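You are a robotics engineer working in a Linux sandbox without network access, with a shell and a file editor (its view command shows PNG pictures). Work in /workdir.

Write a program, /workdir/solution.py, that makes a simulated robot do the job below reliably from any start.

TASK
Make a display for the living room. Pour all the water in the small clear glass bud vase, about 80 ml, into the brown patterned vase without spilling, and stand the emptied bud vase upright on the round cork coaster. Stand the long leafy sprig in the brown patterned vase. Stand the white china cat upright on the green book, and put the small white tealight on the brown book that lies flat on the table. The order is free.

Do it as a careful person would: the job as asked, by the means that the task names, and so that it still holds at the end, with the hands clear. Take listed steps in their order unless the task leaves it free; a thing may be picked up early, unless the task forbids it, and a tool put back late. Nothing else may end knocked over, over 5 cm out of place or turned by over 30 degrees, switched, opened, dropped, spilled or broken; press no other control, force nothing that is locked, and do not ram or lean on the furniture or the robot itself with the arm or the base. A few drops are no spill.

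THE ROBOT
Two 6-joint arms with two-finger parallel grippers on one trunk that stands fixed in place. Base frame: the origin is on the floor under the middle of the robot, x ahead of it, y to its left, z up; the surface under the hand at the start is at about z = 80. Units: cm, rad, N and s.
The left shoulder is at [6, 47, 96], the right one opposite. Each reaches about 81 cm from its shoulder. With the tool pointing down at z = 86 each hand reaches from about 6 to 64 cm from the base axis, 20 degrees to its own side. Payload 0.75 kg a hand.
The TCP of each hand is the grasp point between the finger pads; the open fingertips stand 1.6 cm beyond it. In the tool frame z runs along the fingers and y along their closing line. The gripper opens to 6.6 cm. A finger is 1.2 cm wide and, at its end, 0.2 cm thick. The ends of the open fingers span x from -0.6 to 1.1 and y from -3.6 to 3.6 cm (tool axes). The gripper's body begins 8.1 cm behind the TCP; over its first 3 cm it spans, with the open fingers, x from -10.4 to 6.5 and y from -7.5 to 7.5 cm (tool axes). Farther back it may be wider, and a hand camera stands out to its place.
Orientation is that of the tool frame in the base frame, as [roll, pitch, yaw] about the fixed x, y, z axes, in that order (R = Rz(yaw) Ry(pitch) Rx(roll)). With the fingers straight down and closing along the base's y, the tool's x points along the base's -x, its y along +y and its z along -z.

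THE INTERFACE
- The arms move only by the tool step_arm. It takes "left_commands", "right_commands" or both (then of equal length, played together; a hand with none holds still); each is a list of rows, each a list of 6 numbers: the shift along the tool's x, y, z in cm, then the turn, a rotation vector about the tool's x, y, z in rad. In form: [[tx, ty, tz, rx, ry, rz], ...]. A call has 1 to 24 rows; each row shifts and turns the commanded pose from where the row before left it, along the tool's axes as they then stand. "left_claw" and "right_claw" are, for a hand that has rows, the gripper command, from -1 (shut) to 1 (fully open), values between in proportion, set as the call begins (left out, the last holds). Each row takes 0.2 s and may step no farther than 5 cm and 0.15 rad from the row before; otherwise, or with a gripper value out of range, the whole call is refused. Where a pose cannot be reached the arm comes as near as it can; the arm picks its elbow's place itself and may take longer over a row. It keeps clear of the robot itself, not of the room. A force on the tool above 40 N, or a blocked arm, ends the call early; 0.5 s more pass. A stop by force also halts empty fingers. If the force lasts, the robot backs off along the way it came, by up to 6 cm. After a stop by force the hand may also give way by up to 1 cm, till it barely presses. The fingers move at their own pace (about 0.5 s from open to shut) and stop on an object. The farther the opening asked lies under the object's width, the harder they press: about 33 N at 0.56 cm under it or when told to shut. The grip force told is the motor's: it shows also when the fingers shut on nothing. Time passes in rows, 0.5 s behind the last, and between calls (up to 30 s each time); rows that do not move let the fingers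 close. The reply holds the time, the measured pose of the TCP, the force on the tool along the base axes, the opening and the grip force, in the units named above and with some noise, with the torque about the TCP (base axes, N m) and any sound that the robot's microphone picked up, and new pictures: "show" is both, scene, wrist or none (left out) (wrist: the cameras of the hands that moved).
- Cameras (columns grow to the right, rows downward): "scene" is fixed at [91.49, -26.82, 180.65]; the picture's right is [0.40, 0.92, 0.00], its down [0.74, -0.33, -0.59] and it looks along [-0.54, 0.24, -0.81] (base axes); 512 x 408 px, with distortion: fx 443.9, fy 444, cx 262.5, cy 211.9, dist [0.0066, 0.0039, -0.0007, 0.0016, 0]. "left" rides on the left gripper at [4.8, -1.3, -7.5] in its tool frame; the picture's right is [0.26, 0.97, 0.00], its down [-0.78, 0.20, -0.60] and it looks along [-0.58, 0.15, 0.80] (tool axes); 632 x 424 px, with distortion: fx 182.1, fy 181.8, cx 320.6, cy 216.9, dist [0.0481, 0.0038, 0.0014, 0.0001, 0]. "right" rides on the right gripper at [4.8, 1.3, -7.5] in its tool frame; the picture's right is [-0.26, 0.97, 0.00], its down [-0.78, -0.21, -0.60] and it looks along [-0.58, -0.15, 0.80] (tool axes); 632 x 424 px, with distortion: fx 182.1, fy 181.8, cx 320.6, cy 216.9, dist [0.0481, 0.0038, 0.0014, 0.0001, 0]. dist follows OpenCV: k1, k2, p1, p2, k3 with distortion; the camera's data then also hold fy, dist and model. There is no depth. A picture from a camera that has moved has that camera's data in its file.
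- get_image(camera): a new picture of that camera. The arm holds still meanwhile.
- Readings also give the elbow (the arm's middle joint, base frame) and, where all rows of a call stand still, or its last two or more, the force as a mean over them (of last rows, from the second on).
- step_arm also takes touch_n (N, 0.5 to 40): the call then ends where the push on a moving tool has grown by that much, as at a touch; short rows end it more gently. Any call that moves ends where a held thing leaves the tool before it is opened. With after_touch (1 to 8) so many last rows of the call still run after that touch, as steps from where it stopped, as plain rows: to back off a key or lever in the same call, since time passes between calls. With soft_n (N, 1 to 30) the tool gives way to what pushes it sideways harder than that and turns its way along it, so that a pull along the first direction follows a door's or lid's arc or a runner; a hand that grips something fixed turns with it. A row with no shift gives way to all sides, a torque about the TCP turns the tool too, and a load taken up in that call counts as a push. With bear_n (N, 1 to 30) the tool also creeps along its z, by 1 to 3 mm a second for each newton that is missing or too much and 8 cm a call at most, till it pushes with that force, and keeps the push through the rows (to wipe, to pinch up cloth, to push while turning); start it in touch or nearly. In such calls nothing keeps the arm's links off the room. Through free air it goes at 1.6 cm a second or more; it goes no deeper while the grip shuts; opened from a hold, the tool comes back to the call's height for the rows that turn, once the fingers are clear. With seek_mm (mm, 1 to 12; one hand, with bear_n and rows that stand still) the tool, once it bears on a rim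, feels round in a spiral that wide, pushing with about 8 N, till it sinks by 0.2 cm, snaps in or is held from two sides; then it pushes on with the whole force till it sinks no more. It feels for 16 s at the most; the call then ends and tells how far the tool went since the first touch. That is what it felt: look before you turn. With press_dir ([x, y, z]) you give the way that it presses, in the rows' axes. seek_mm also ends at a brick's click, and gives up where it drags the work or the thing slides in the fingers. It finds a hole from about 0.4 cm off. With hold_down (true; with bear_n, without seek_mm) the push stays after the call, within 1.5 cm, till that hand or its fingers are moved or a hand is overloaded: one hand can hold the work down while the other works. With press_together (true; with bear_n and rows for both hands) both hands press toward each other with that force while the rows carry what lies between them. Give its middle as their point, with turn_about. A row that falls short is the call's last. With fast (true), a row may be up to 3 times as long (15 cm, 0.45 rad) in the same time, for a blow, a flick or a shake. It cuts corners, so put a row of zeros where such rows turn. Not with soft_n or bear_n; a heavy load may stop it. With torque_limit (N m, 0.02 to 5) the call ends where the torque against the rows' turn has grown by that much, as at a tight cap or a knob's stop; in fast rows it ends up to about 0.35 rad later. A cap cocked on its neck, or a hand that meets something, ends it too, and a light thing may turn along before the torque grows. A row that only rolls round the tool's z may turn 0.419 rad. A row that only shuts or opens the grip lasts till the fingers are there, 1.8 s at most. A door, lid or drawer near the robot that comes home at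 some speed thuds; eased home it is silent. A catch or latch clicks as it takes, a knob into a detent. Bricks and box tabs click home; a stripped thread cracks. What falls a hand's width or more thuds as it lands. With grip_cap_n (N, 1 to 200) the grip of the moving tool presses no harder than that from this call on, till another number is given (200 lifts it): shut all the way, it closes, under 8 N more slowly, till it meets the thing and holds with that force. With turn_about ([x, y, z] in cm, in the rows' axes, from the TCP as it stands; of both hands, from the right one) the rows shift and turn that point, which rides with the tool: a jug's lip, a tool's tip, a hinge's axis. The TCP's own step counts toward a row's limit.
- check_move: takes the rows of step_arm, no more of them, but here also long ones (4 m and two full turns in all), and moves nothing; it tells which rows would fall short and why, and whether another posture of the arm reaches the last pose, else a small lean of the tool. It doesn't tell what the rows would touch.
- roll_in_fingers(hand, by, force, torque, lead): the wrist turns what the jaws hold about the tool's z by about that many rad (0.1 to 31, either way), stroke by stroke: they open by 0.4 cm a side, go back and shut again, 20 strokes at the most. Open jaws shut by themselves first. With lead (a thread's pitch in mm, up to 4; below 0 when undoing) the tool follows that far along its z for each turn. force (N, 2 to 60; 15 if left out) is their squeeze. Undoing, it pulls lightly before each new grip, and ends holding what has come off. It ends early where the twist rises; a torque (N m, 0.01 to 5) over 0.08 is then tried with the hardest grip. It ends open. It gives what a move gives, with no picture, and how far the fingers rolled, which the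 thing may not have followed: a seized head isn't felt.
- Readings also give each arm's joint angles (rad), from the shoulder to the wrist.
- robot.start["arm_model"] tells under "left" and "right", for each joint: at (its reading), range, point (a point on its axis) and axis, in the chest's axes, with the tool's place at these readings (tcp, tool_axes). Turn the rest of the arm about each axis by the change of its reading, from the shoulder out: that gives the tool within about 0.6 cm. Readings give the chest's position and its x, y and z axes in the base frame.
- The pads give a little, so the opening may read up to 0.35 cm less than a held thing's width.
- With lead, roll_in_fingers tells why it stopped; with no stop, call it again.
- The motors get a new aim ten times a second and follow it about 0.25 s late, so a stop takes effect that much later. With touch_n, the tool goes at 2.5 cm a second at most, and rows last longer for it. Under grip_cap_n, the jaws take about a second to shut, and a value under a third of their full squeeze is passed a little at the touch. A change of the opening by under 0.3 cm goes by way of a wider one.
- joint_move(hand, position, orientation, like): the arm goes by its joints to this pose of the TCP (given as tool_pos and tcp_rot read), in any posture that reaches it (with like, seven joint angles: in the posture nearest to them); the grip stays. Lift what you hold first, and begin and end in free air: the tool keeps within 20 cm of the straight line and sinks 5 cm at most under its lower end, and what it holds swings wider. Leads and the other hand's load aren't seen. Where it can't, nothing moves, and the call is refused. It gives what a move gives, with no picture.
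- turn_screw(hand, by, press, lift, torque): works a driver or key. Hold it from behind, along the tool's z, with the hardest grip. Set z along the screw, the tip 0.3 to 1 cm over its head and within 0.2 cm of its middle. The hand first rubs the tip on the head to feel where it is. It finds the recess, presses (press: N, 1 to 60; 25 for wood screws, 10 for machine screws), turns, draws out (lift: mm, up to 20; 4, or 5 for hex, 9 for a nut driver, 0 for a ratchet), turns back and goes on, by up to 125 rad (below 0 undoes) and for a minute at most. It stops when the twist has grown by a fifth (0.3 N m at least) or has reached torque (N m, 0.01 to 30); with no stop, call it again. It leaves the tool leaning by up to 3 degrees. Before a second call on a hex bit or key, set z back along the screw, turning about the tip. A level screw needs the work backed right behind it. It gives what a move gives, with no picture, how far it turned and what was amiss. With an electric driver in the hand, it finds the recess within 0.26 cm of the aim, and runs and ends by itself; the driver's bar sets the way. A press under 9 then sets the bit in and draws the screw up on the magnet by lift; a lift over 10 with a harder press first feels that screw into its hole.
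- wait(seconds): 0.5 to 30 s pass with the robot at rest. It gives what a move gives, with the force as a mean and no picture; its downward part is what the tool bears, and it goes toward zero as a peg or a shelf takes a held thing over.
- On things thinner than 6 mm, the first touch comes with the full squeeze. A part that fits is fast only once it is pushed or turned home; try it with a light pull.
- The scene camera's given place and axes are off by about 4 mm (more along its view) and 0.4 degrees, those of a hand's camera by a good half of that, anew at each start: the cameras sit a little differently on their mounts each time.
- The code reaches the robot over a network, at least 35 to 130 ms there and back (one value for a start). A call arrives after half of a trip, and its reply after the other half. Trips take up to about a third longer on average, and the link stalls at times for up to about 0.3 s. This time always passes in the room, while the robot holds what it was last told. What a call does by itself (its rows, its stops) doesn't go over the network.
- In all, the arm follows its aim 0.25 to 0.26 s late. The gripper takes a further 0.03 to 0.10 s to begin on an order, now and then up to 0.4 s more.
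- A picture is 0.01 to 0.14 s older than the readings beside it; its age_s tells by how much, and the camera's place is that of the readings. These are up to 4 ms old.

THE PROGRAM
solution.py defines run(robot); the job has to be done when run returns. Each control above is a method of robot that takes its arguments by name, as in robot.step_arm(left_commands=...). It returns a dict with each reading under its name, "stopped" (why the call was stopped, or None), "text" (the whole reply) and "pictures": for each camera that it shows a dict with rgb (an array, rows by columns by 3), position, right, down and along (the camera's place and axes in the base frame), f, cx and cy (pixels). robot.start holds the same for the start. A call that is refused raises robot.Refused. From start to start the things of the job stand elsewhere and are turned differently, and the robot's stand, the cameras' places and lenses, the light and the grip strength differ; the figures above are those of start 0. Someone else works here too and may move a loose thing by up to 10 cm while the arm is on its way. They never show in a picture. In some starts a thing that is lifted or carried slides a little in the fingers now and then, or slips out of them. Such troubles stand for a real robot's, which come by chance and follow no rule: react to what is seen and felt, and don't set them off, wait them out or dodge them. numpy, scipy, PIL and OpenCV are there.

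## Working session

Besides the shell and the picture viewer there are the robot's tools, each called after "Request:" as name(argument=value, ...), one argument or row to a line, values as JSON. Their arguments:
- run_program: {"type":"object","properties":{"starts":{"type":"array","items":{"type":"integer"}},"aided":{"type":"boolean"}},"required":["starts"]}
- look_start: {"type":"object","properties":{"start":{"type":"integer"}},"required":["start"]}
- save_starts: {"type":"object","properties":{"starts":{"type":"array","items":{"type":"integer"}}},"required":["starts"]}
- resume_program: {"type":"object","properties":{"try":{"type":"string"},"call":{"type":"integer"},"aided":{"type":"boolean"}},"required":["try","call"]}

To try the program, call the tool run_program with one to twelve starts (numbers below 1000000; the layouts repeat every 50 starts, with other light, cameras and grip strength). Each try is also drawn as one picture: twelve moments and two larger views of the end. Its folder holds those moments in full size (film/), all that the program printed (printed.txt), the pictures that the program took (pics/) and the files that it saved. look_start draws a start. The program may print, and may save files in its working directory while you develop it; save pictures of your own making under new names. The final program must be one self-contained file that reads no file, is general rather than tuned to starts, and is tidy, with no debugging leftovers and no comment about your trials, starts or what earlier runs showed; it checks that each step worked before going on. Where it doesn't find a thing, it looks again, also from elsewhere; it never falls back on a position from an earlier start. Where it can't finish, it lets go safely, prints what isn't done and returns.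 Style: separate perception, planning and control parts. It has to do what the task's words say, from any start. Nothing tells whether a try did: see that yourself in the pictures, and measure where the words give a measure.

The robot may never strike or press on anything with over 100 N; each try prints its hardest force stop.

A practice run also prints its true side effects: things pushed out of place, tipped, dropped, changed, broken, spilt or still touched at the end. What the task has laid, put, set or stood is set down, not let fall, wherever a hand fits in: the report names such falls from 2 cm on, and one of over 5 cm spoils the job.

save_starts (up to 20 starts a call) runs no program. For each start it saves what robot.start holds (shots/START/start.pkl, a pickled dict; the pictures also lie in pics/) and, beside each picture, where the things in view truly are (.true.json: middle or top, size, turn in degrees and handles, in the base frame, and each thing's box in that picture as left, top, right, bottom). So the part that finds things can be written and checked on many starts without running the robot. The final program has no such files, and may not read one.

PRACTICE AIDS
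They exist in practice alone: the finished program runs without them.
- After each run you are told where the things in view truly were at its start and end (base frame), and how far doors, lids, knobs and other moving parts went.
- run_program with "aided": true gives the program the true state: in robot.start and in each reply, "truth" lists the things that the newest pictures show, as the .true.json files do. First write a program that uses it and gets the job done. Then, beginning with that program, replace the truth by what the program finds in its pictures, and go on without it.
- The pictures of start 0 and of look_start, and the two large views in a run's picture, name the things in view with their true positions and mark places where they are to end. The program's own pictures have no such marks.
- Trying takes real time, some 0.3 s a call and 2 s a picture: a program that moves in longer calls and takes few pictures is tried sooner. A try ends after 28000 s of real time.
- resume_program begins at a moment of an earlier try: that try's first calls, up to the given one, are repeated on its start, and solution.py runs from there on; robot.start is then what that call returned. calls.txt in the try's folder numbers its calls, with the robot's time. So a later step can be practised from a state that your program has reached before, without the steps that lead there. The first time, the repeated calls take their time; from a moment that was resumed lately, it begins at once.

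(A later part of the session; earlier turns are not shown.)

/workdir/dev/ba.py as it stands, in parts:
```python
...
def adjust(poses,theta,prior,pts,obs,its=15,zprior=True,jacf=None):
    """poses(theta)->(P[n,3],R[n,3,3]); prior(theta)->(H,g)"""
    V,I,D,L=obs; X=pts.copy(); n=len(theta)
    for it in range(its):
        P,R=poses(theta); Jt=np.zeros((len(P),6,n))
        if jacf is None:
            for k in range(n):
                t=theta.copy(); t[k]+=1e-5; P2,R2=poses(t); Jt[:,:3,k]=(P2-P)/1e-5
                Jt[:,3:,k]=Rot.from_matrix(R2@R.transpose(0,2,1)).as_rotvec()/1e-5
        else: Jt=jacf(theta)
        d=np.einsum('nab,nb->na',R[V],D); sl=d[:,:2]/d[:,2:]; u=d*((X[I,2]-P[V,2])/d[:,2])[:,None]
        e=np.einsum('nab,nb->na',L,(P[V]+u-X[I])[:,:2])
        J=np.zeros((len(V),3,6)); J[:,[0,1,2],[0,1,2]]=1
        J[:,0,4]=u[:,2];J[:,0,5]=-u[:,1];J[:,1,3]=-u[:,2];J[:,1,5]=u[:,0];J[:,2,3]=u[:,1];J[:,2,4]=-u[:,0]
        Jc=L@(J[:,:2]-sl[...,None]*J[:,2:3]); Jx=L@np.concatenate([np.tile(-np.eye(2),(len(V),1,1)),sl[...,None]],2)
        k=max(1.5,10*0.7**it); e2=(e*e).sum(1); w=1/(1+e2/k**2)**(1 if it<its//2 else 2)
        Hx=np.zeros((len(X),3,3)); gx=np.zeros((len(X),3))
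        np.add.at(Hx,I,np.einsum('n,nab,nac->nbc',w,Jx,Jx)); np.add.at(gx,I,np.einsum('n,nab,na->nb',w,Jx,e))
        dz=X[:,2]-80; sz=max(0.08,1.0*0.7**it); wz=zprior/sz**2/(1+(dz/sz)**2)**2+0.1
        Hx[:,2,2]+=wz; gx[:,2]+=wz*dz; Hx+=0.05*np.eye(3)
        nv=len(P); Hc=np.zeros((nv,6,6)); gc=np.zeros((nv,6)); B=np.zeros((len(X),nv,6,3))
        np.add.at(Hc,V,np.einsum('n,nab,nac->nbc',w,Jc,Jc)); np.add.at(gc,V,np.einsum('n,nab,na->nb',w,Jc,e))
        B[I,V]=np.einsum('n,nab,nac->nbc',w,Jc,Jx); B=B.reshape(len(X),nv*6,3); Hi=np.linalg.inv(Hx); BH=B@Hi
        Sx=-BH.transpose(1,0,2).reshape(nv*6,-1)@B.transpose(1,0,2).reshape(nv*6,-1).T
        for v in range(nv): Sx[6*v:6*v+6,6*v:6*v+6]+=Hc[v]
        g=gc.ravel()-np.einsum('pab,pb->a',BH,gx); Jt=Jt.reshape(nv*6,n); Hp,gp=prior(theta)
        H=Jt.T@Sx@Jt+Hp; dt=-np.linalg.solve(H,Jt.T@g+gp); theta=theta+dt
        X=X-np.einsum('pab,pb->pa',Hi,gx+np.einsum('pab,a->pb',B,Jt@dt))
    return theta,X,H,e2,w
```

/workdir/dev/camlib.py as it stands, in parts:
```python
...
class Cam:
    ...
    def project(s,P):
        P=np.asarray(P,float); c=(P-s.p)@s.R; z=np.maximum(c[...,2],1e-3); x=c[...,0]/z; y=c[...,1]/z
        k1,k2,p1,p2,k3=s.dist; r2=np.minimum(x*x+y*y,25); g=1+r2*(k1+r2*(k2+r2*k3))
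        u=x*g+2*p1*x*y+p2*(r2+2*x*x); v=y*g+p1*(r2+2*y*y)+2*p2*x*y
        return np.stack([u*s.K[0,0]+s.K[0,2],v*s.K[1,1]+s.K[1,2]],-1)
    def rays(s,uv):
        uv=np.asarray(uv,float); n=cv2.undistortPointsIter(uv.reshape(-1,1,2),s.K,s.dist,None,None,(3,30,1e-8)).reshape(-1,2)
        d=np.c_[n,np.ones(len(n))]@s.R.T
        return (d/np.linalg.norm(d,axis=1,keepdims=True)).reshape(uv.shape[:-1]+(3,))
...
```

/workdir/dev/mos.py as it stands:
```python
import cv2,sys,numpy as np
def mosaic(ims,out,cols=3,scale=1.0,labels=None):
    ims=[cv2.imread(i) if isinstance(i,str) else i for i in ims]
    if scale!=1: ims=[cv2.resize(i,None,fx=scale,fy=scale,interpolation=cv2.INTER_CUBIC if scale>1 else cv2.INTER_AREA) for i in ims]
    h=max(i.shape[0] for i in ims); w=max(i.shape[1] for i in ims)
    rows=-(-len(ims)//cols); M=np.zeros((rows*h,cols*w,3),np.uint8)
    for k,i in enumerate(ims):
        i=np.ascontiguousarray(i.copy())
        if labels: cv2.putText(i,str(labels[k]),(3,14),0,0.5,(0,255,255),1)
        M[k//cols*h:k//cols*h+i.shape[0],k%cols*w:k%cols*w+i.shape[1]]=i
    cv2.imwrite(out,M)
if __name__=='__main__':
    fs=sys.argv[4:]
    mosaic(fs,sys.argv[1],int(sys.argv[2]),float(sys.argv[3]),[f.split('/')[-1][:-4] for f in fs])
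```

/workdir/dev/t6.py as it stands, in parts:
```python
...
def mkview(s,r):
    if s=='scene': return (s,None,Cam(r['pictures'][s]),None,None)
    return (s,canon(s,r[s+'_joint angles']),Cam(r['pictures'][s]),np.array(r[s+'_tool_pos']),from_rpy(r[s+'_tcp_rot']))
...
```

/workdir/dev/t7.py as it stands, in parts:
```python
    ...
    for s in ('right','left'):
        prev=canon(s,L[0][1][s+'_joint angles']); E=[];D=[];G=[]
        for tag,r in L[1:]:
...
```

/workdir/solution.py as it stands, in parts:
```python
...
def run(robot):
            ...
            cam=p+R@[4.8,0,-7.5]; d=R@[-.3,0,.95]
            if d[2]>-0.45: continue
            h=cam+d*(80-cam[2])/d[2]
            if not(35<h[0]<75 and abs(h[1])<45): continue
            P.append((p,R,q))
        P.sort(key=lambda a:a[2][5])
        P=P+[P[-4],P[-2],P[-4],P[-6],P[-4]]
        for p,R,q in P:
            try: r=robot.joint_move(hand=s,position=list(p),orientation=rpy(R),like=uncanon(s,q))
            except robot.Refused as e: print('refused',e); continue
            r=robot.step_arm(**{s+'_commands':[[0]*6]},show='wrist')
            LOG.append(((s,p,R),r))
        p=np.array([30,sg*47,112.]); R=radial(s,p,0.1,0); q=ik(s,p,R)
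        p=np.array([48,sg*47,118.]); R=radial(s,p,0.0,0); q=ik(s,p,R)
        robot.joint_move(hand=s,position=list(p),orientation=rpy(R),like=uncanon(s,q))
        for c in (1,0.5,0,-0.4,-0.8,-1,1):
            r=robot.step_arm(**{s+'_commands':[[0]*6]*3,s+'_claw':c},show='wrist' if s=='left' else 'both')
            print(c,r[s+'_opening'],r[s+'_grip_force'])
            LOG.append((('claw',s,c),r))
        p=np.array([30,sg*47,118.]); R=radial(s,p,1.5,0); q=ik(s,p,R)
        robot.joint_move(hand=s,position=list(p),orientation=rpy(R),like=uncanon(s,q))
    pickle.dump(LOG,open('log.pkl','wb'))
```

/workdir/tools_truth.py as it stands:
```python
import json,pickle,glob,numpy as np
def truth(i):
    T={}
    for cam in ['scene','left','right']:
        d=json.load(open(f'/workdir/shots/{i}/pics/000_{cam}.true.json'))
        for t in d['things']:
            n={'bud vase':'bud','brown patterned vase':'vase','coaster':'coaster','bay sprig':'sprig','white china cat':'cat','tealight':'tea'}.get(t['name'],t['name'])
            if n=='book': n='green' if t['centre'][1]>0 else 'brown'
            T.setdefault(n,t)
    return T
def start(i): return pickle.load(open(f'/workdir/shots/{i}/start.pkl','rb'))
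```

View /workdir/view/a.png

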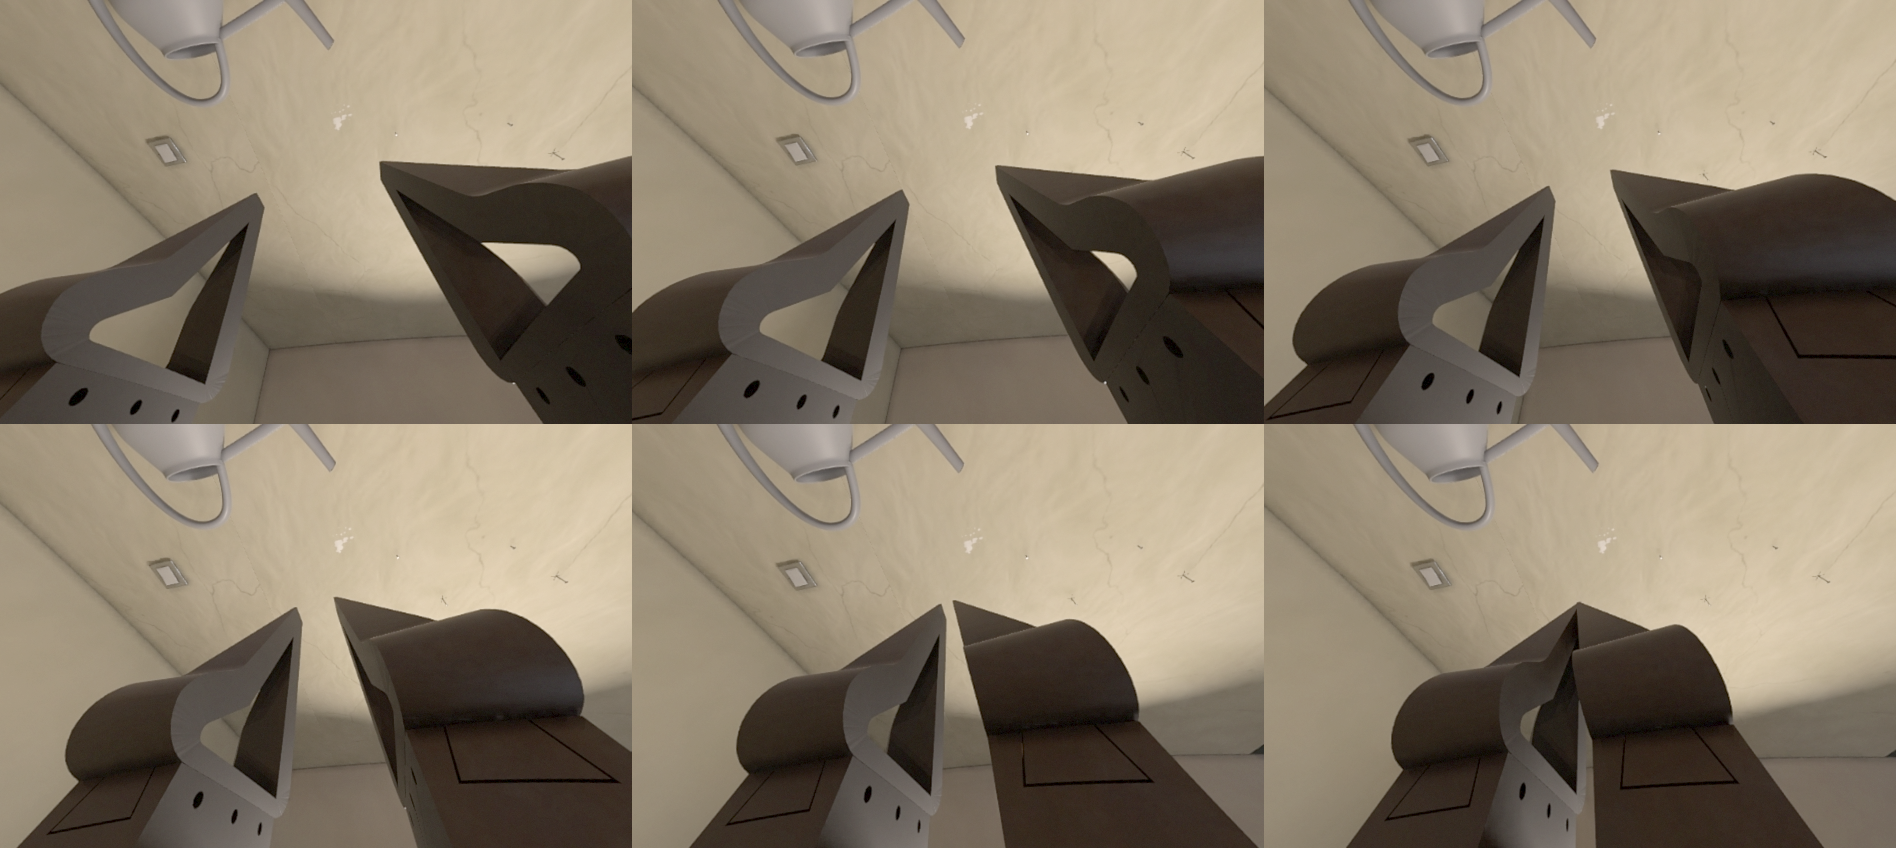

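```bash
cd /workdir; cat > dev/t8.py <<'EOF'
import sys; sys.path.insert(0,'/workdir/dev')
from t6 import *
L=pickle.load(open('runs/004_start0/log.pkl','rb')); th=pickle.load(open('dev/th0.pkl','rb'))
R_=[r for t,r in L if t[0]=='claw' and t[1]=='right']; r=R_[0]
v=mkview('right',r); c=v[2]; t=th[6:18]
c.p=v[4].T@(c.p-v[3])+t[6:9]; c.R=Rot.from_rotvec(t[9:12]).as_matrix()@v[4].T@c.R
def hit(uv,y): d=c.rays(np.array(uv,float)); return c.p+d*(y-c.p[1])/d[1]
def tri(a,oa,b,ob,sg):
    A=np.zeros((3,3));B=np.zeros(3)
    for uv,o in((a,oa),(b,ob)):
        d=c.rays(np.array(uv,float)); M=np.eye(3)-np.outer(d,d); A+=M; B+=M@(c.p-[0,sg*o/2,0])
    return np.linalg.solve(A,B)
for n,a,b in [('tipA',(257,194),(297,184)),('tipB',(264,207),(302,198)),('apex',(247,223),(293,214)),('hole-',(205,384),(277,374)),('out-',(222,400),(288,388)),('hole+',(90,337),(200,314)),('bulge',(42,340),(172,314)),('kink',(165,260),(250,245))]:
    print(n,hit(a,-3.3),hit(b,-1.0),tri(a,6.6,b,2.0,-1))
print('outer bulge',tri((66,326),2.0,(128,318),0,-1))
print('right: bulge end',tri((583,285),2.0,(1732-1264,718-424),0,1),'top',tri((490,186),2.0,(1678-1264,625-424),0,1))
print('rtip',hit((381,162),3.3),hit((381,179),3.3))
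print('rect',tri((460,358),2.0,(1622-1264,788-424),0,1),tri((617,358),2.0,(1738-1264,783-424),0,1))
im=cv2.resize((255*(r['pictures']['right']['rgb'][140:260,220:440,::-1]/255.)**0.6).astype(np.uint8),None,fx=6,fy=6,interpolation=cv2.INTER_CUBIC)
for x in (-.6,0,.6,1.1):
  for y in (-3.3,3.3):
    for z in (0,1.6):
        u=(c.project([x,y,z])-[220,140]+.5)*6; cv2.circle(im,(int(u[0]),int(u[1])),3,(0,0,255) if x==0 else (0,255,0),-1)
cv2.imwrite('view/a.png',im)
EOF
python3 dev/t8.py
```

```text
tipA [ 0.73 -3.3   1.72] [ 0.67 -1.    1.89] [0.81 0.09 1.56]
tipB [-0.16 -3.3   1.71] [-0.21 -1.    1.83] [-0.09  0.06  1.6 ]
apex [ 0.41 -3.3  -0.48] [ 0.44 -1.   -0.62] [ 0.32 -0.08 -0.38]
hole- [-0.93 -3.3  -5.73] [-0.37 -1.   -5.86] [-1.65 -0.6  -5.53]
out- [-1.87 -3.3  -5.87] [-1.13 -1.   -5.94] [-2.83 -0.69 -5.63]
hole+ [ 2.2 -3.3 -5.7] [ 2.5  -1.   -5.85] [ 1.83 -0.71 -5.47]
bulge [ 2.67 -3.3  -5.88] [ 2.89 -1.   -6.02] [ 2.38 -0.67 -5.69]
kink [ 2.15 -3.3  -4.05] [ 2.14 -1.   -4.14] [ 2.09 -0.06 -4.03]
outer bulge [ 2.74 -1.94 -5.83]
right: bulge end [ 2.3   2.53 -5.98] top [ 2.88  2.41 -4.77]
rtip [1.11 3.3  1.  ] [0.14 3.3  1.22]
rect [ 2.19  1.14 -6.52] [ 2.19  2.25 -6.52]
```

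View /workdir/view/a.png

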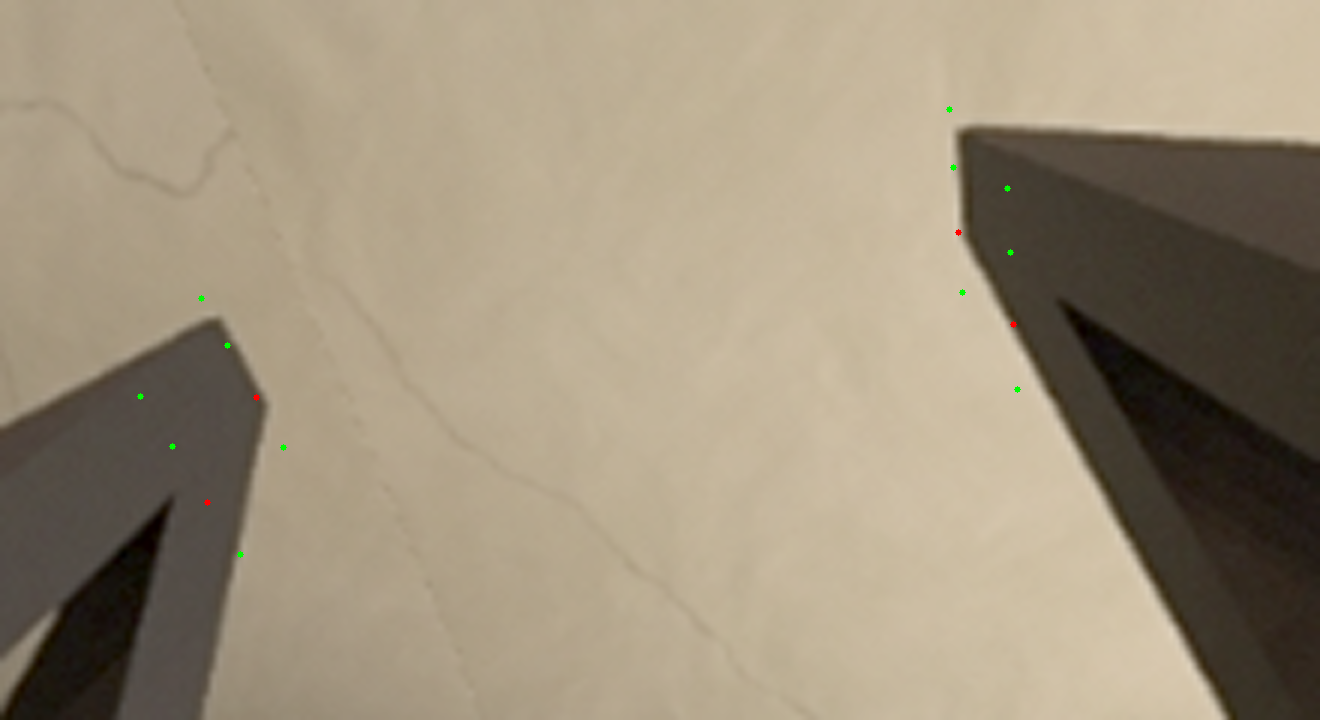

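```bash
cd /workdir; python3 -c "
import sys; sys.path.insert(0,'dev')
from mos import mosaic; import pickle,numpy as np,cv2
from t6 import *
ims=[]
for st in (0,2,3):
  L=pickle.load(open(f'runs/004_start{st}/log.pkl','rb'))
  R=[r for t,r in L if t[0]=='claw' and t[1]=='right']
  for r in (R[0],R[5]):
    c=Cam(r['pictures']['scene']); p=np.array(r['right_tool_pos']); u=c.project(p-[8,0,0]).astype(int)
    im=cv2.copyMakeBorder(c.rgb[...,::-1],100,100,100,100,0)[u[1]+100-75:u[1]+100+75,max(0,u[0]+100-75):u[0]+100+75]
    ims.append((255*(im/255.)**0.6).astype(np.uint8))
mosaic(ims,'view/a.png',3,3.6)
"
```

```text
(no output)
```

View /workdir/view/a.png

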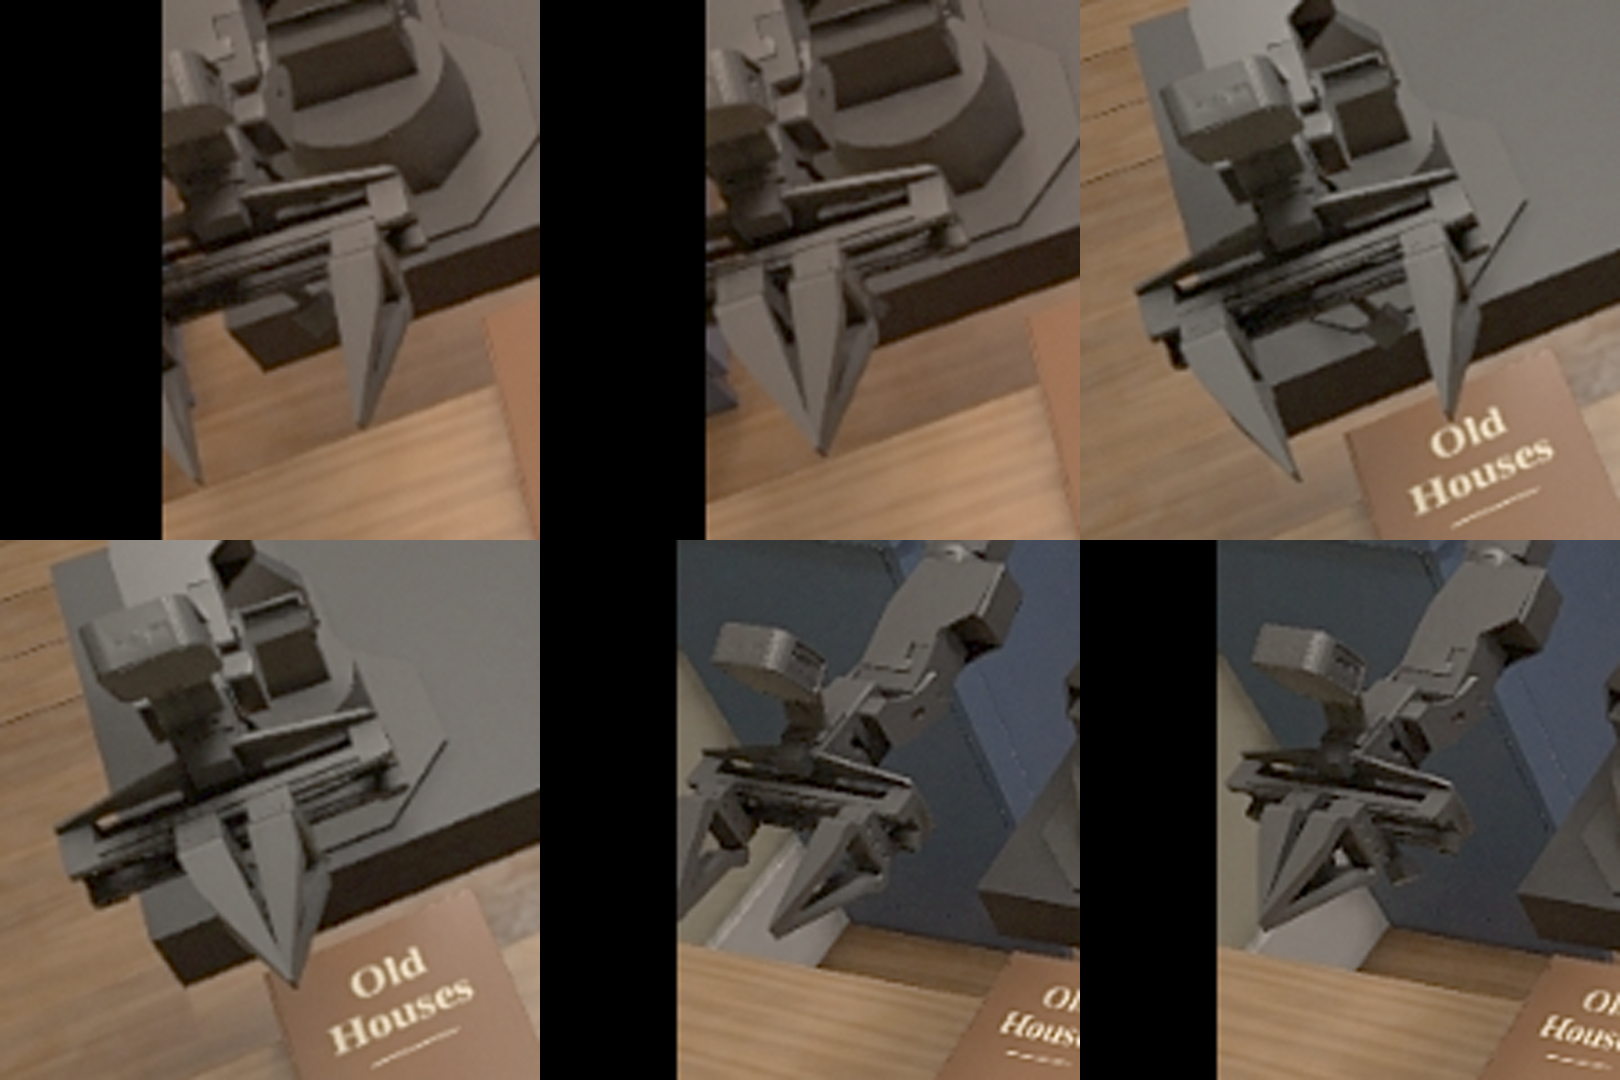

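```bash
cd /workdir; mkdir -p src; cat > src/a_geometry.py <<'EOF'
import copy

import cv2
import numpy as np
from scipy.spatial.transform import Rotation

# =====================================================================================
# Geometry and kinematics
# =====================================================================================

SIDES = ("right", "left")
UP = np.array([0.0, 0.0, 1.0])
TABLE = 80.0
SHOULDER = {"right": np.array([6.0, -47.0, 96.0]), "left": np.array([6.0, 47.0, 96.0])}
INWARD = {"right": 1.0, "left": -1.0}
UPPER_ARM = np.array([5.955, 0.0, 30.0])
FOREARM = 30.0
HAND = 20.0
JOINT_LOW = np.array([-3.0, -1.75, 0.1, -2.95, -1.75, -2.95])
JOINT_HIGH = np.array([3.0, 1.18, 3.0, 2.95, 2.12, 2.95])
FULL_OPENING = 6.6


class Trouble(Exception):
    """A step of the job cannot be carried out."""


def unit(v):
    v = np.asarray(v, float)
    return v / np.maximum(np.linalg.norm(v, axis=-1, keepdims=True), 1e-12)


def norm(v):
    return np.linalg.norm(v, axis=-1)


def at_height(xy, z):
    return np.array([xy[0], xy[1], z], float)


def heading(angle):
    return np.stack([np.cos(angle), np.sin(angle), np.zeros_like(angle)], -1)


def bearing(v):
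    return np.arctan2(v[..., 1], v[..., 0])


def turn(axis, angle):
    """Rotation matrices about a coordinate axis (0, 1 or 2) for any array of angles."""
    angle = np.asarray(angle, float)
    m = np.zeros(angle.shape + (3, 3))
    i, j = (axis + 1) % 3, (axis + 2) % 3
    m[..., axis, axis] = 1
    m[..., i, i] = m[..., j, j] = np.cos(angle)
    m[..., j, i] = np.sin(angle)
    m[..., i, j] = -m[..., j, i]
    return m


def from_rotvec(v):
    return Rotation.from_rotvec(v).as_matrix()


def to_rotvec(m):
    return Rotation.from_matrix(m).as_rotvec()


def tool_axes(yaw, pitch, roll=0.0):
    """The tool heading along `yaw`, dipped by `pitch` below the level, rolled about its fingers."""
    return turn(2, yaw) @ turn(1, np.pi / 2 + np.asarray(pitch)) @ turn(2, roll)


def outward(side, point):
    """The heading from a shoulder to a point."""
    return bearing(np.asarray(point)[..., :2] - SHOULDER[side][:2])


def link_frames(side, q):
    """Elbow and wrist points, and the axes of the forearm, the wrist link and the tool."""
    q = np.asarray(q, float)
    waist = turn(2, q[..., 0])
    elbow = SHOULDER[side] + waist @ turn(1, q[..., 1]) @ UPPER_ARM
    forearm = waist @ turn(1, q[..., 1] + q[..., 2]) @ turn(2, q[..., 3])
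    wrist = elbow + FOREARM * forearm[..., 2]
    link = forearm @ turn(1, q[..., 4])
    return elbow, wrist, forearm, link, link @ turn(2, q[..., 5])


def forward(side, q):
    """Position and axes of the TCP for joint angles (any leading shape)."""
    _, wrist, _, _, axes = link_frames(side, q)
    return wrist + HAND * axes[..., 2], axes


def inverse(side, position, axes, near=None):
    """Elbow-up joint angles for TCP poses (any leading shape); NaN where out of reach.

    Of the two wrist postures the one nearer to `near` is taken.
    """
    near = np.zeros(6) if near is None else np.asarray(near)
    w = position - HAND * axes[..., 2] - SHOULDER[side]
    span, upper = np.maximum(norm(w), 1.0), norm(UPPER_ARM)
    waist = bearing(w)
    lean = np.arctan2(norm(w[..., :2]), w[..., 2])
    lift = lean - np.arccos(np.clip((upper**2 + span**2 - FOREARM**2) / (2 * upper * span), -1, 1))
    fore = lean + np.arccos(np.clip((FOREARM**2 + span**2 - upper**2) / (2 * FOREARM * span), -1, 1))
    lift = lift - np.arctan2(UPPER_ARM[0], UPPER_ARM[2])
    m = np.swapaxes(turn(2, waist) @ turn(1, fore), -1, -2) @ axes
    options, costs = [], []
    for sign in (1.0, -1.0):
        bend = sign * np.arccos(np.clip(m[..., 2, 2], -1, 1))
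        twist = np.arctan2(sign * m[..., 1, 2], sign * m[..., 0, 2])
        twist = np.where(np.abs(bend) < 1e-3, near[..., 3], twist)
        rest = np.swapaxes(turn(2, twist) @ turn(1, bend), -1, -2) @ m
        q = np.stack([waist, lift, fore - lift, twist, bend, bearing(rest[..., 0])], -1)
        valid = np.all((q >= JOINT_LOW) & (q <= JOINT_HIGH), -1) & (span < upper + FOREARM - 0.3)
        options.append(np.where(valid[..., None], q, np.nan))
        costs.append(np.where(valid, np.abs(twist - near[..., 3]), np.inf))
    return np.where((costs[0] <= costs[1])[..., None], options[0], options[1])


def from_reading(side, angles):
    """The six joint angles, signed alike for both arms, from the robot's list of seven."""
    s = INWARD[side]
    return np.delete(np.array(angles, float), 2) * [s, 1, 1, s, 1, s]


def to_reading(side, q):
    s = INWARD[side]
    return np.insert(q * [s, 1, 1, s, 1, s], 2, 0.0).tolist()
EOF
cat > src/b_camera.py <<'EOF'


# =====================================================================================
# Perception: pictures and calibration
# =====================================================================================

# Cross-sections of one finger in tool axes: z, the least and greatest x, and the thickness.
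FINGER = np.array([[1.6, -0.1, 0.9, 0.2], [0.0, -0.6, 1.3, 0.8], [-4.0, -1.9, 2.25, 2.1],
                   [-4.8, -2.2, 2.95, 2.6], [-6.0, -2.5, 2.95, 2.8], [-7.0, -2.5, 2.3, 2.8]])


class View:
    """A picture with its camera: `source` is "scene" or the side of the hand that carries it."""

    def __init__(self, source, picture, readings):
        self.source = source
        self.rgb = picture["rgb"]
        self.size = np.array(self.rgb.shape[1::-1])
        self.matrix = np.array([[picture["f"], 0, picture["cx"]],
                                [0, picture.get("fy", picture["f"]), picture["cy"]], [0, 0, 1.0]])
        self.dist = np.array(picture.get("dist", np.zeros(5)), float)
        u, _, vt = np.linalg.svd(np.array([picture["right"], picture["down"], picture["along"]], float).T)
        self.position, self.axes = np.array(picture["position"], float), u @ vt
        self.told = self.position, self.axes
        self.joints = {s: from_reading(s, readings[s + "_joint angles"]) for s in SIDES}
        self.openings = {s: readings[s + "_opening"] for s in SIDES}
        if source != "scene":
            self.tool = forward(source, self.joints[source])
        self.free = np.ones(self.rgb.shape[:2], np.uint8)

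    def depth(self, points):
        return (np.asarray(points, float) - self.position) @ self.axes[:, 2]

    def project(self, points):
        local = (np.asarray(points, float) - self.position) @ self.axes
        z = np.maximum(local[..., 2], 1e-3)
        x, y = np.clip(local[..., 0] / z, -4, 4), np.clip(local[..., 1] / z, -4, 4)
        k1, k2, p1, p2, k3 = self.dist
        r2 = x * x + y * y
        gain = 1 + r2 * (k1 + r2 * (k2 + r2 * k3))
        u = x * gain + 2 * p1 * x * y + p2 * (r2 + 2 * x * x)
        v = y * gain + p1 * (r2 + 2 * y * y) + 2 * p2 * x * y
        pixels = np.stack([u, v], -1) * np.diag(self.matrix)[:2] + self.matrix[:2, 2]
        return np.where(local[..., 2:] > 1e-3, pixels, -1e4)

    def rays(self, pixels):
        pixels = np.asarray(pixels, float)
        flat = cv2.undistortPointsIter(pixels.reshape(-1, 1, 2), self.matrix, self.dist, None, None,
                                       (cv2.TERM_CRITERIA_COUNT, 20, 0)).reshape(-1, 2)
        return unit(np.c_[flat, np.ones(len(flat))] @ self.axes.T).reshape(pixels.shape[:-1] + (3,))

    def on_level(self, pixels, z):
        rays = self.rays(pixels)
        return self.position + rays * (z - self.position[2]) / np.minimum(rays[..., 2:], -1e-6)

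    def pixel_size(self, points):
        """How many cm a pixel spans at these points, across the line of sight."""
        distance = norm(np.asarray(points, float) - self.position)
        return np.sqrt(distance * np.maximum(self.depth(points), 1e-3)) / self.matrix[0, 0]

    def blot(self, mask, corners, margin=3):
        """Clear the picture of a convex body in `mask`."""
        corners = corners[self.depth(corners) > 0.05]
        if len(corners) >= 3:
            hull = cv2.convexHull(np.rint(self.project(corners)).astype(np.int32))
            cv2.fillConvexPoly(mask, hull, 0)
            cv2.polylines(mask, [hull], True, 0, 2 * margin)

    def mask_robot(self, offsets):
        """Mark the pixels that the robot's own arms and fingers cover."""
        self.free = np.ones(self.rgb.shape[:2], np.uint8)
        for side in SIDES:
            q = self.joints[side] + offsets[side]
            position, axes = forward(side, q)
            for piece in finger_pieces(self.openings[side]):
                self.blot(self.free, position + piece @ axes.T)
            if side != self.source:
                for piece in arm_pieces(side, q):
                    self.blot(self.free, piece)


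def sample(image, pixels, smooth=True):
    """The image's values at any array of pixel positions; zero outside of it."""
    flat = np.asarray(pixels, np.float32).reshape(-1, 2)
    padded = np.concatenate([flat, np.zeros((-len(flat) % 512, 2), np.float32)]).reshape(-1, 512, 2)
    values = cv2.remap(image, padded, None, cv2.INTER_LINEAR if smooth else cv2.INTER_NEAREST)
    return values.reshape((-1,) + image.shape[2:])[:len(flat)].reshape(np.shape(pixels)[:-1] + image.shape[2:])


def blur(image, sigma):
    return cv2.GaussianBlur(image, (0, 0), sigma)


def masked_blur(image, mask, sigma):
    weight = blur(mask, sigma) + 1e-4
    if image.ndim == 3:
        return blur(image * mask[..., None], sigma) / weight[..., None]
    return blur(image * mask, sigma) / weight


def level_grid(x_range, y_range, step, z):
    x, y = np.meshgrid(np.arange(*x_range, step), np.arange(*y_range, step), indexing="ij")
    return np.stack([x, y, np.full_like(x, z)], -1)


class Calibration:
    """The errors of the joint readings and of the camera mounts, found by bundle adjustment.

    Parameters: shift and turn of the scene camera; then for each arm six joint offsets and
    the shift and turn of its camera in tool axes.
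    """

    SPREAD = np.r_[[0.6] * 3, [0.008] * 3,
                   np.tile(np.r_[0.02, 0.01, 0.01, [0.06] * 3, [0.22] * 3, [0.004] * 3], 2)]

    def __init__(self):
        self.values = np.zeros(len(self.SPREAD))

    @property
    def offsets(self):
        return {side: self.values[6 + 12 * k:12 + 12 * k] for k, side in enumerate(SIDES)}

    @staticmethod
    def camera_pose(view, values):
        position, axes = view.told
        if view.source == "scene":
            return position + values[:3], from_rotvec(values[3:6]) @ axes
        own = values[6:].reshape(2, -1)[SIDES.index(view.source)]
        tcp, tool = forward(view.source, view.joints[view.source] + own[:6])
        read_tcp, read_tool = view.tool
        return (tcp + tool @ (read_tool.T @ (position - read_tcp) + own[6:9]),
                tool @ from_rotvec(own[9:]) @ read_tool.T @ axes)

    def correct(self, view):
        view.position, view.axes = self.camera_pose(view, self.values)
        view.mask_robot(self.offsets)
        return view

    def fit(self, views):
        """Refine the parameters on pictures of the table; tell whether they now agree."""
        for step, search, tolerance in ((0.4, 16, 3.0), (0.2, 6, 1.0)):
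            for view in views:
                self.correct(view)
            points, sightings = track_texture(views, step, search)
            if len(points) < 30:
                return False
            agreeing = self.adjust(views, points, *sightings, tolerance)
        for view in views:
            self.correct(view)
        sources = np.array([view.source for view in views])[sightings[0]]
        self.stats = [(len(agreeing[sources == s]), agreeing[sources == s].mean()) for s in ("scene",) + SIDES]
        return all(agreeing[sources == s].sum() >= 60 and agreeing[sources == s].mean() > 0.55 for s in SIDES)

    def pose_jacobian(self, views):
        poses = [self.camera_pose(view, self.values) for view in views]
        jacobian = np.zeros((len(views), 6, len(self.values)))
        for n, (view, (position, axes)) in enumerate(zip(views, poses)):
            first = 0 if view.source == "scene" else 6 + 12 * SIDES.index(view.source)
            for k in range(first, first + (6 if view.source == "scene" else 12)):
                moved, turned = self.camera_pose(view, self.values + 1e-5 * np.eye(len(self.values))[k])
                jacobian[n, :, k] = np.r_[moved - position, to_rotvec(turned @ axes.T)] / 1e-5
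        return np.array([p for p, _ in poses]), np.array([a for _, a in poses]), jacobian

    def adjust(self, views, points, view_of, point_of, rays, whiten, tolerance, rounds=14):
        """Robust Gauss-Newton over the parameters and the tracked points, most of which lie on the table."""
        count = len(self.values)
        for k in range(rounds):
            positions, axes, pose_jacobian = self.pose_jacobian(views)
            ray = np.einsum("nab,nb->na", axes[view_of], rays)
            slope = ray[:, :2] / ray[:, 2:]
            reach = ray * ((points[point_of, 2] - positions[view_of, 2]) / ray[:, 2])[:, None]
            error = np.einsum("nab,nb->na", whiten, (positions[view_of] + reach - points[point_of])[:, :2])
            motion = np.concatenate([np.tile(np.eye(3), (len(ray), 1, 1)), np.cross(reach[:, None], np.eye(3))], 2)
            by_value = whiten @ (motion[:, :2] - slope[..., None] * motion[:, 2:]) @ pose_jacobian[view_of]
            by_point = whiten @ np.concatenate([np.tile(-np.eye(2), (len(ray), 1, 1)), slope[..., None]], 2)
            scale = tolerance * max(1.5, 10 * 0.7**k)
            weight = (1 + (error**2).sum(1) / scale**2) ** (-1.0 if k < rounds // 2 else -2.0)

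            weighted = by_point.transpose(0, 2, 1) * weight[:, None, None]
            point_hessian = np.tile(0.05 * np.eye(3), (len(points), 1, 1))
            point_gradient, coupling = np.zeros((len(points), 3)), np.zeros((len(points), 3, count))
            np.add.at(point_hessian, point_of, weighted @ by_point)
            np.add.at(point_gradient, point_of, np.einsum("nab,nb->na", weighted, error))
            np.add.at(coupling, point_of, weighted @ by_value)
            height = points[:, 2] - TABLE
            band = tolerance * max(0.1, 0.6 * 0.75**k)
            pull = 0.1 + 0.5 / band**2 / (1 + (height / np.where(height > 0, band, 3 * band))**2)**2
            point_hessian[:, 2, 2] += pull
            point_gradient[:, 2] += pull * height

            solved = np.linalg.solve(point_hessian, np.concatenate([coupling, point_gradient[..., None]], 2))
            flat = (by_value * weight[:, None, None]).reshape(-1, count).T
            reduced = coupling.reshape(-1, count).T @ solved.reshape(-1, count + 1)
            hessian = flat @ by_value.reshape(-1, count) - reduced[:, :-1] + np.diag(self.SPREAD**-2.0)
            gradient = flat @ error.ravel() - reduced[:, -1] + self.values / self.SPREAD**2
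            change = -np.linalg.solve(hessian, gradient)
            self.values = self.values + change
            points = points - solved[..., -1] - solved[..., :-1] @ change
        self.points = points
        return weight > 0.3


def table_texture(view, grid):
    """The band-passed picture laid onto the table, and the cm that a pixel spans there (inf: not seen)."""
    pixels = view.project(grid)
    slant = norm(grid - view.position) / abs(view.position[2] - TABLE)
    footprint = view.pixel_size(grid) * slant
    seen = (sample(view.free, pixels, False) * (footprint < 0.7) * (slant < 3)).astype(np.float32)
    image = sample(np.log(view.rgb.astype(np.float32) + 12), pixels)
    detail = masked_blur(image, seen, 1.0) - masked_blur(image, seen, 4.0)
    grey = detail.mean(-1, keepdims=True)
    return (grey + 1.5 * (detail - grey)) * seen[..., None], np.where(seen > 0, footprint, np.inf)


def track_texture(views, step, search, half=9):
    """Match patches of the table between views.

    Gives the patches' places and, for each sighting, the view, the patch, the ray in camera
    axes and a matrix that weighs an error by how sharply the patch shows it.
    """
    grid = level_grid((22, 95), (-66, 60), step, TABLE)
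    textures, footprints = zip(*(table_texture(view, grid) for view in views))
    kernel = np.ones((2 * half + 5,) * 2, np.uint8)
    footprints = np.array([np.where(cv2.erode(np.isfinite(f).astype(np.uint8), kernel, borderValue=0), f, np.inf)
                           for f in footprints])
    sharpest = footprints.argmin(0)
    tensor = np.zeros(grid.shape[:2] + (3,), np.float32)
    for k, texture in enumerate(textures):
        gx, gy = np.gradient(texture, axis=(0, 1))
        products = np.stack([(gx * gx).sum(-1), (gx * gy).sum(-1), (gy * gy).sum(-1)], -1)
        tensor[sharpest == k] = cv2.blur(products, (2 * half + 1,) * 2)[sharpest == k]
    a, b, c = np.moveaxis(tensor, -1, 0)
    cornerness = ((a + c) / 2 - np.hypot((a - c) / 2, b)) * (np.isfinite(footprints).sum(0) >= 3)
    padded = [cv2.copyMakeBorder(t, *[search] * 4, cv2.BORDER_CONSTANT) for t in textures]

    points, sightings, cell = [], [], int(2.8 / step)
    for top, left in np.ndindex(grid.shape[0] // cell, grid.shape[1] // cell):
        block = cornerness[top * cell:(top + 1) * cell, left * cell:(left + 1) * cell]
        if block.max() <= 0:
            continue
        i, j = np.add(np.unravel_index(block.argmax(), block.shape), (top * cell, left * cell))
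        patch = textures[sharpest[i, j]][i - half:i + half + 1, j - half:j + half + 1]
        found = [(sharpest[i, j], np.zeros(2), 0.98)]
        for k in np.flatnonzero(np.isfinite(footprints[:, i, j])):
            if k != sharpest[i, j]:
                window = padded[k][i - half:i + half + 2 * search + 1, j - half:j + half + 2 * search + 1]
                shift, likeness = best_match(window, patch)
                if likeness > 0.65:
                    found.append((k, shift * step, likeness))
        if len(found) < 3:
            continue
        strength, directions = np.linalg.eigh(np.array([[a[i, j], b[i, j]], [b[i, j], c[i, j]]]) / (a + c)[i, j])
        whiten = (directions * np.sqrt(np.abs(np.where(strength < 0.12, 0.1 * strength, strength)))).T
        for k, shift, likeness in found:
            noise = 0.03 + 0.1 * footprints[k, i, j] + 0.15 * (1 - likeness)
            ray = (grid[i, j] + np.r_[shift, 0] - views[k].position) @ views[k].axes
            sightings.append((k, len(points), ray, whiten / noise))
        points.append(grid[i, j])
    return np.array(points), [np.array(column) for column in zip(*sightings)]


def best_match(window, patch):
    """Where a patch fits best, from the window's middle and to a fraction of a pixel, and how well."""
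    score = cv2.matchTemplate(window, patch, cv2.TM_CCOEFF_NORMED)
    _, peak, _, (j, i) = cv2.minMaxLoc(score)
    if not (0 < i < score.shape[0] - 1 and 0 < j < score.shape[1] - 1):
        return np.zeros(2), 0.0
    s = score[i - 1:i + 2, j - 1:j + 2]
    cross = (s[2, 2] + s[0, 0] - s[2, 0] - s[0, 2]) / 4
    curvature = [[2 * peak - s[2, 1] - s[0, 1] + 1e-3, -cross], [-cross, 2 * peak - s[1, 2] - s[1, 0] + 1e-3]]
    fraction = np.linalg.lstsq(curvature, [(s[2, 1] - s[0, 1]) / 2, (s[1, 2] - s[1, 0]) / 2], rcond=None)[0]
    return np.array([i, j]) - np.array(score.shape) // 2 + np.clip(fraction, -1, 1), peak
EOF
cat > src/d_planning.py <<'EOF'


# =====================================================================================
# Planning: the robot's shape, clearance and paths
# =====================================================================================

# Boxes (x, y and z ranges): in tool axes from the TCP, and in link or forearm axes from the wrist.
HAND_BOXES = [((-3.6, 3.2), (-7.5, 7.5), (-10.6, -7.6)), ((3.0, 6.5), (-2.6, 2.6), (-10.6, -7.0)),
              ((-10.4, -3.0), (-2.4, 2.4), (-12.6, -8.1)), ((-3.2, 3.2), (-3.2, 3.2), (-13.5, -10.6))]
LINK_BOXES = [((-2.5, 3.0), (-3.2, 3.2), (-1.5, 7.0))]
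FOREARM_BOXES = [((-2.6, 2.6), (-3.3, 3.3), (-13.0, 1.5)), ((-2.6, 2.6), (-2.6, 2.6), (-32.0, -13.0))]
UPPER_ARM_BOX = ((-3.5, 3.5), (-4.5, 4.5), (-8.0, 33.0))


def box_points(box, spacing=np.inf):
    """Points on the surface of a box; its corners if no spacing is given."""
    ticks = [np.linspace(low, high, 2 + int((high - low) / spacing)) for low, high in box]
    points = np.stack(np.meshgrid(*ticks, indexing="ij"), -1).reshape(-1, 3)
    return points[np.any((points == points.min(0)) | (points == points.max(0)), 1)]


def finger_section(z, opening, sign):
    low, high, thickness = (np.interp(-z, -FINGER[:, 0], FINGER[:, k]) for k in (1, 2, 3))
    return np.array([[x, sign * (opening / 2 + y), z] for x in (low, high) for y in (0.0, thickness)])


def finger_pieces(opening):
    """Both fingers as convex pieces, each given by its corners in tool axes."""
    return [np.concatenate([finger_section(a, opening, sign), finger_section(b, opening, sign)])
            for sign in (-1, 1) for a, b in zip(FINGER[:-1, 0], FINGER[1:, 0])]


def finger_points(opening):
    return np.concatenate([finger_section(z, opening, sign) for sign in (-1, 1) for z in np.linspace(1.6, -7, 8)])


def arm_pieces(side, q, spacing=np.inf):
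    """The arm and the gripper's body as boxes, each given by points in the base frame."""
    elbow, wrist, forearm, link, tool = link_frames(side, q)
    upper = turn(2, q[0]) @ turn(1, q[1] + 0.1)
    groups = ((HAND_BOXES, wrist + HAND * tool[:, 2], tool), (LINK_BOXES, wrist, link),
              (FOREARM_BOXES, wrist, forearm), ([UPPER_ARM_BOX], SHOULDER[side], upper))
    return [origin + box_points(box, spacing) @ axes.T for boxes, origin, axes in groups for box in boxes]


HAND_POINTS = np.concatenate([box_points(box, 2.4) for box in HAND_BOXES])
LINK_POINTS = np.concatenate([box_points(box, 3.0) for box in LINK_BOXES])
FOREARM_POINTS = np.concatenate([box_points(box, 3.5) for box in FOREARM_BOXES])


class Column:
    """An upright round obstacle, given by its radius at a list of heights."""

    def __init__(self, xy, profile):
        self.xy, self.profile = np.array(xy[:2], float), np.array(profile, float)

    def distance(self, points):
        z, radius = self.profile.T
        off_axis = np.hypot(points[..., 0] - self.xy[0], points[..., 1] - self.xy[1])
        beside = off_axis - np.interp(points[..., 2], z, radius)
        above = np.maximum(points[..., 2] - z[-1], z[0] - points[..., 2])
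        return np.where((beside > 0) & (above > 0), np.hypot(beside, above), np.maximum(beside, above))


class Block:
    """An obstacle shaped like a box that reaches down to the floor."""

    def __init__(self, xy, half_size, top, yaw=0.0):
        self.xy, self.half_size, self.top, self.yaw = np.array(xy[:2], float), half_size, top, yaw

    def distance(self, points):
        x, y = points[..., 0] - self.xy[0], points[..., 1] - self.xy[1]
        c, s = np.cos(self.yaw), np.sin(self.yaw)
        return np.maximum(np.maximum(np.abs(c * x + s * y) - self.half_size[0],
                                     np.abs(c * y - s * x) - self.half_size[1]), points[..., 2] - self.top)


class Space:
    """What one arm has to keep clear of, with the opening of its fingers and what they hold.

    The fingers and the load may come right down to `obstacles` named in `touchable`.
    """

    def __init__(self, side, obstacles, opening, load=(), touchable=()):
        self.side, self.obstacles, self.touchable = side, obstacles, touchable
        self.tips = np.concatenate([finger_points(opening), np.reshape(load, (-1, 3))])

    def clearance(self, q):
        """The least distance to any obstacle for each row of joint angles; -inf if out of reach."""
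        q = np.reshape(q, (-1, 6))
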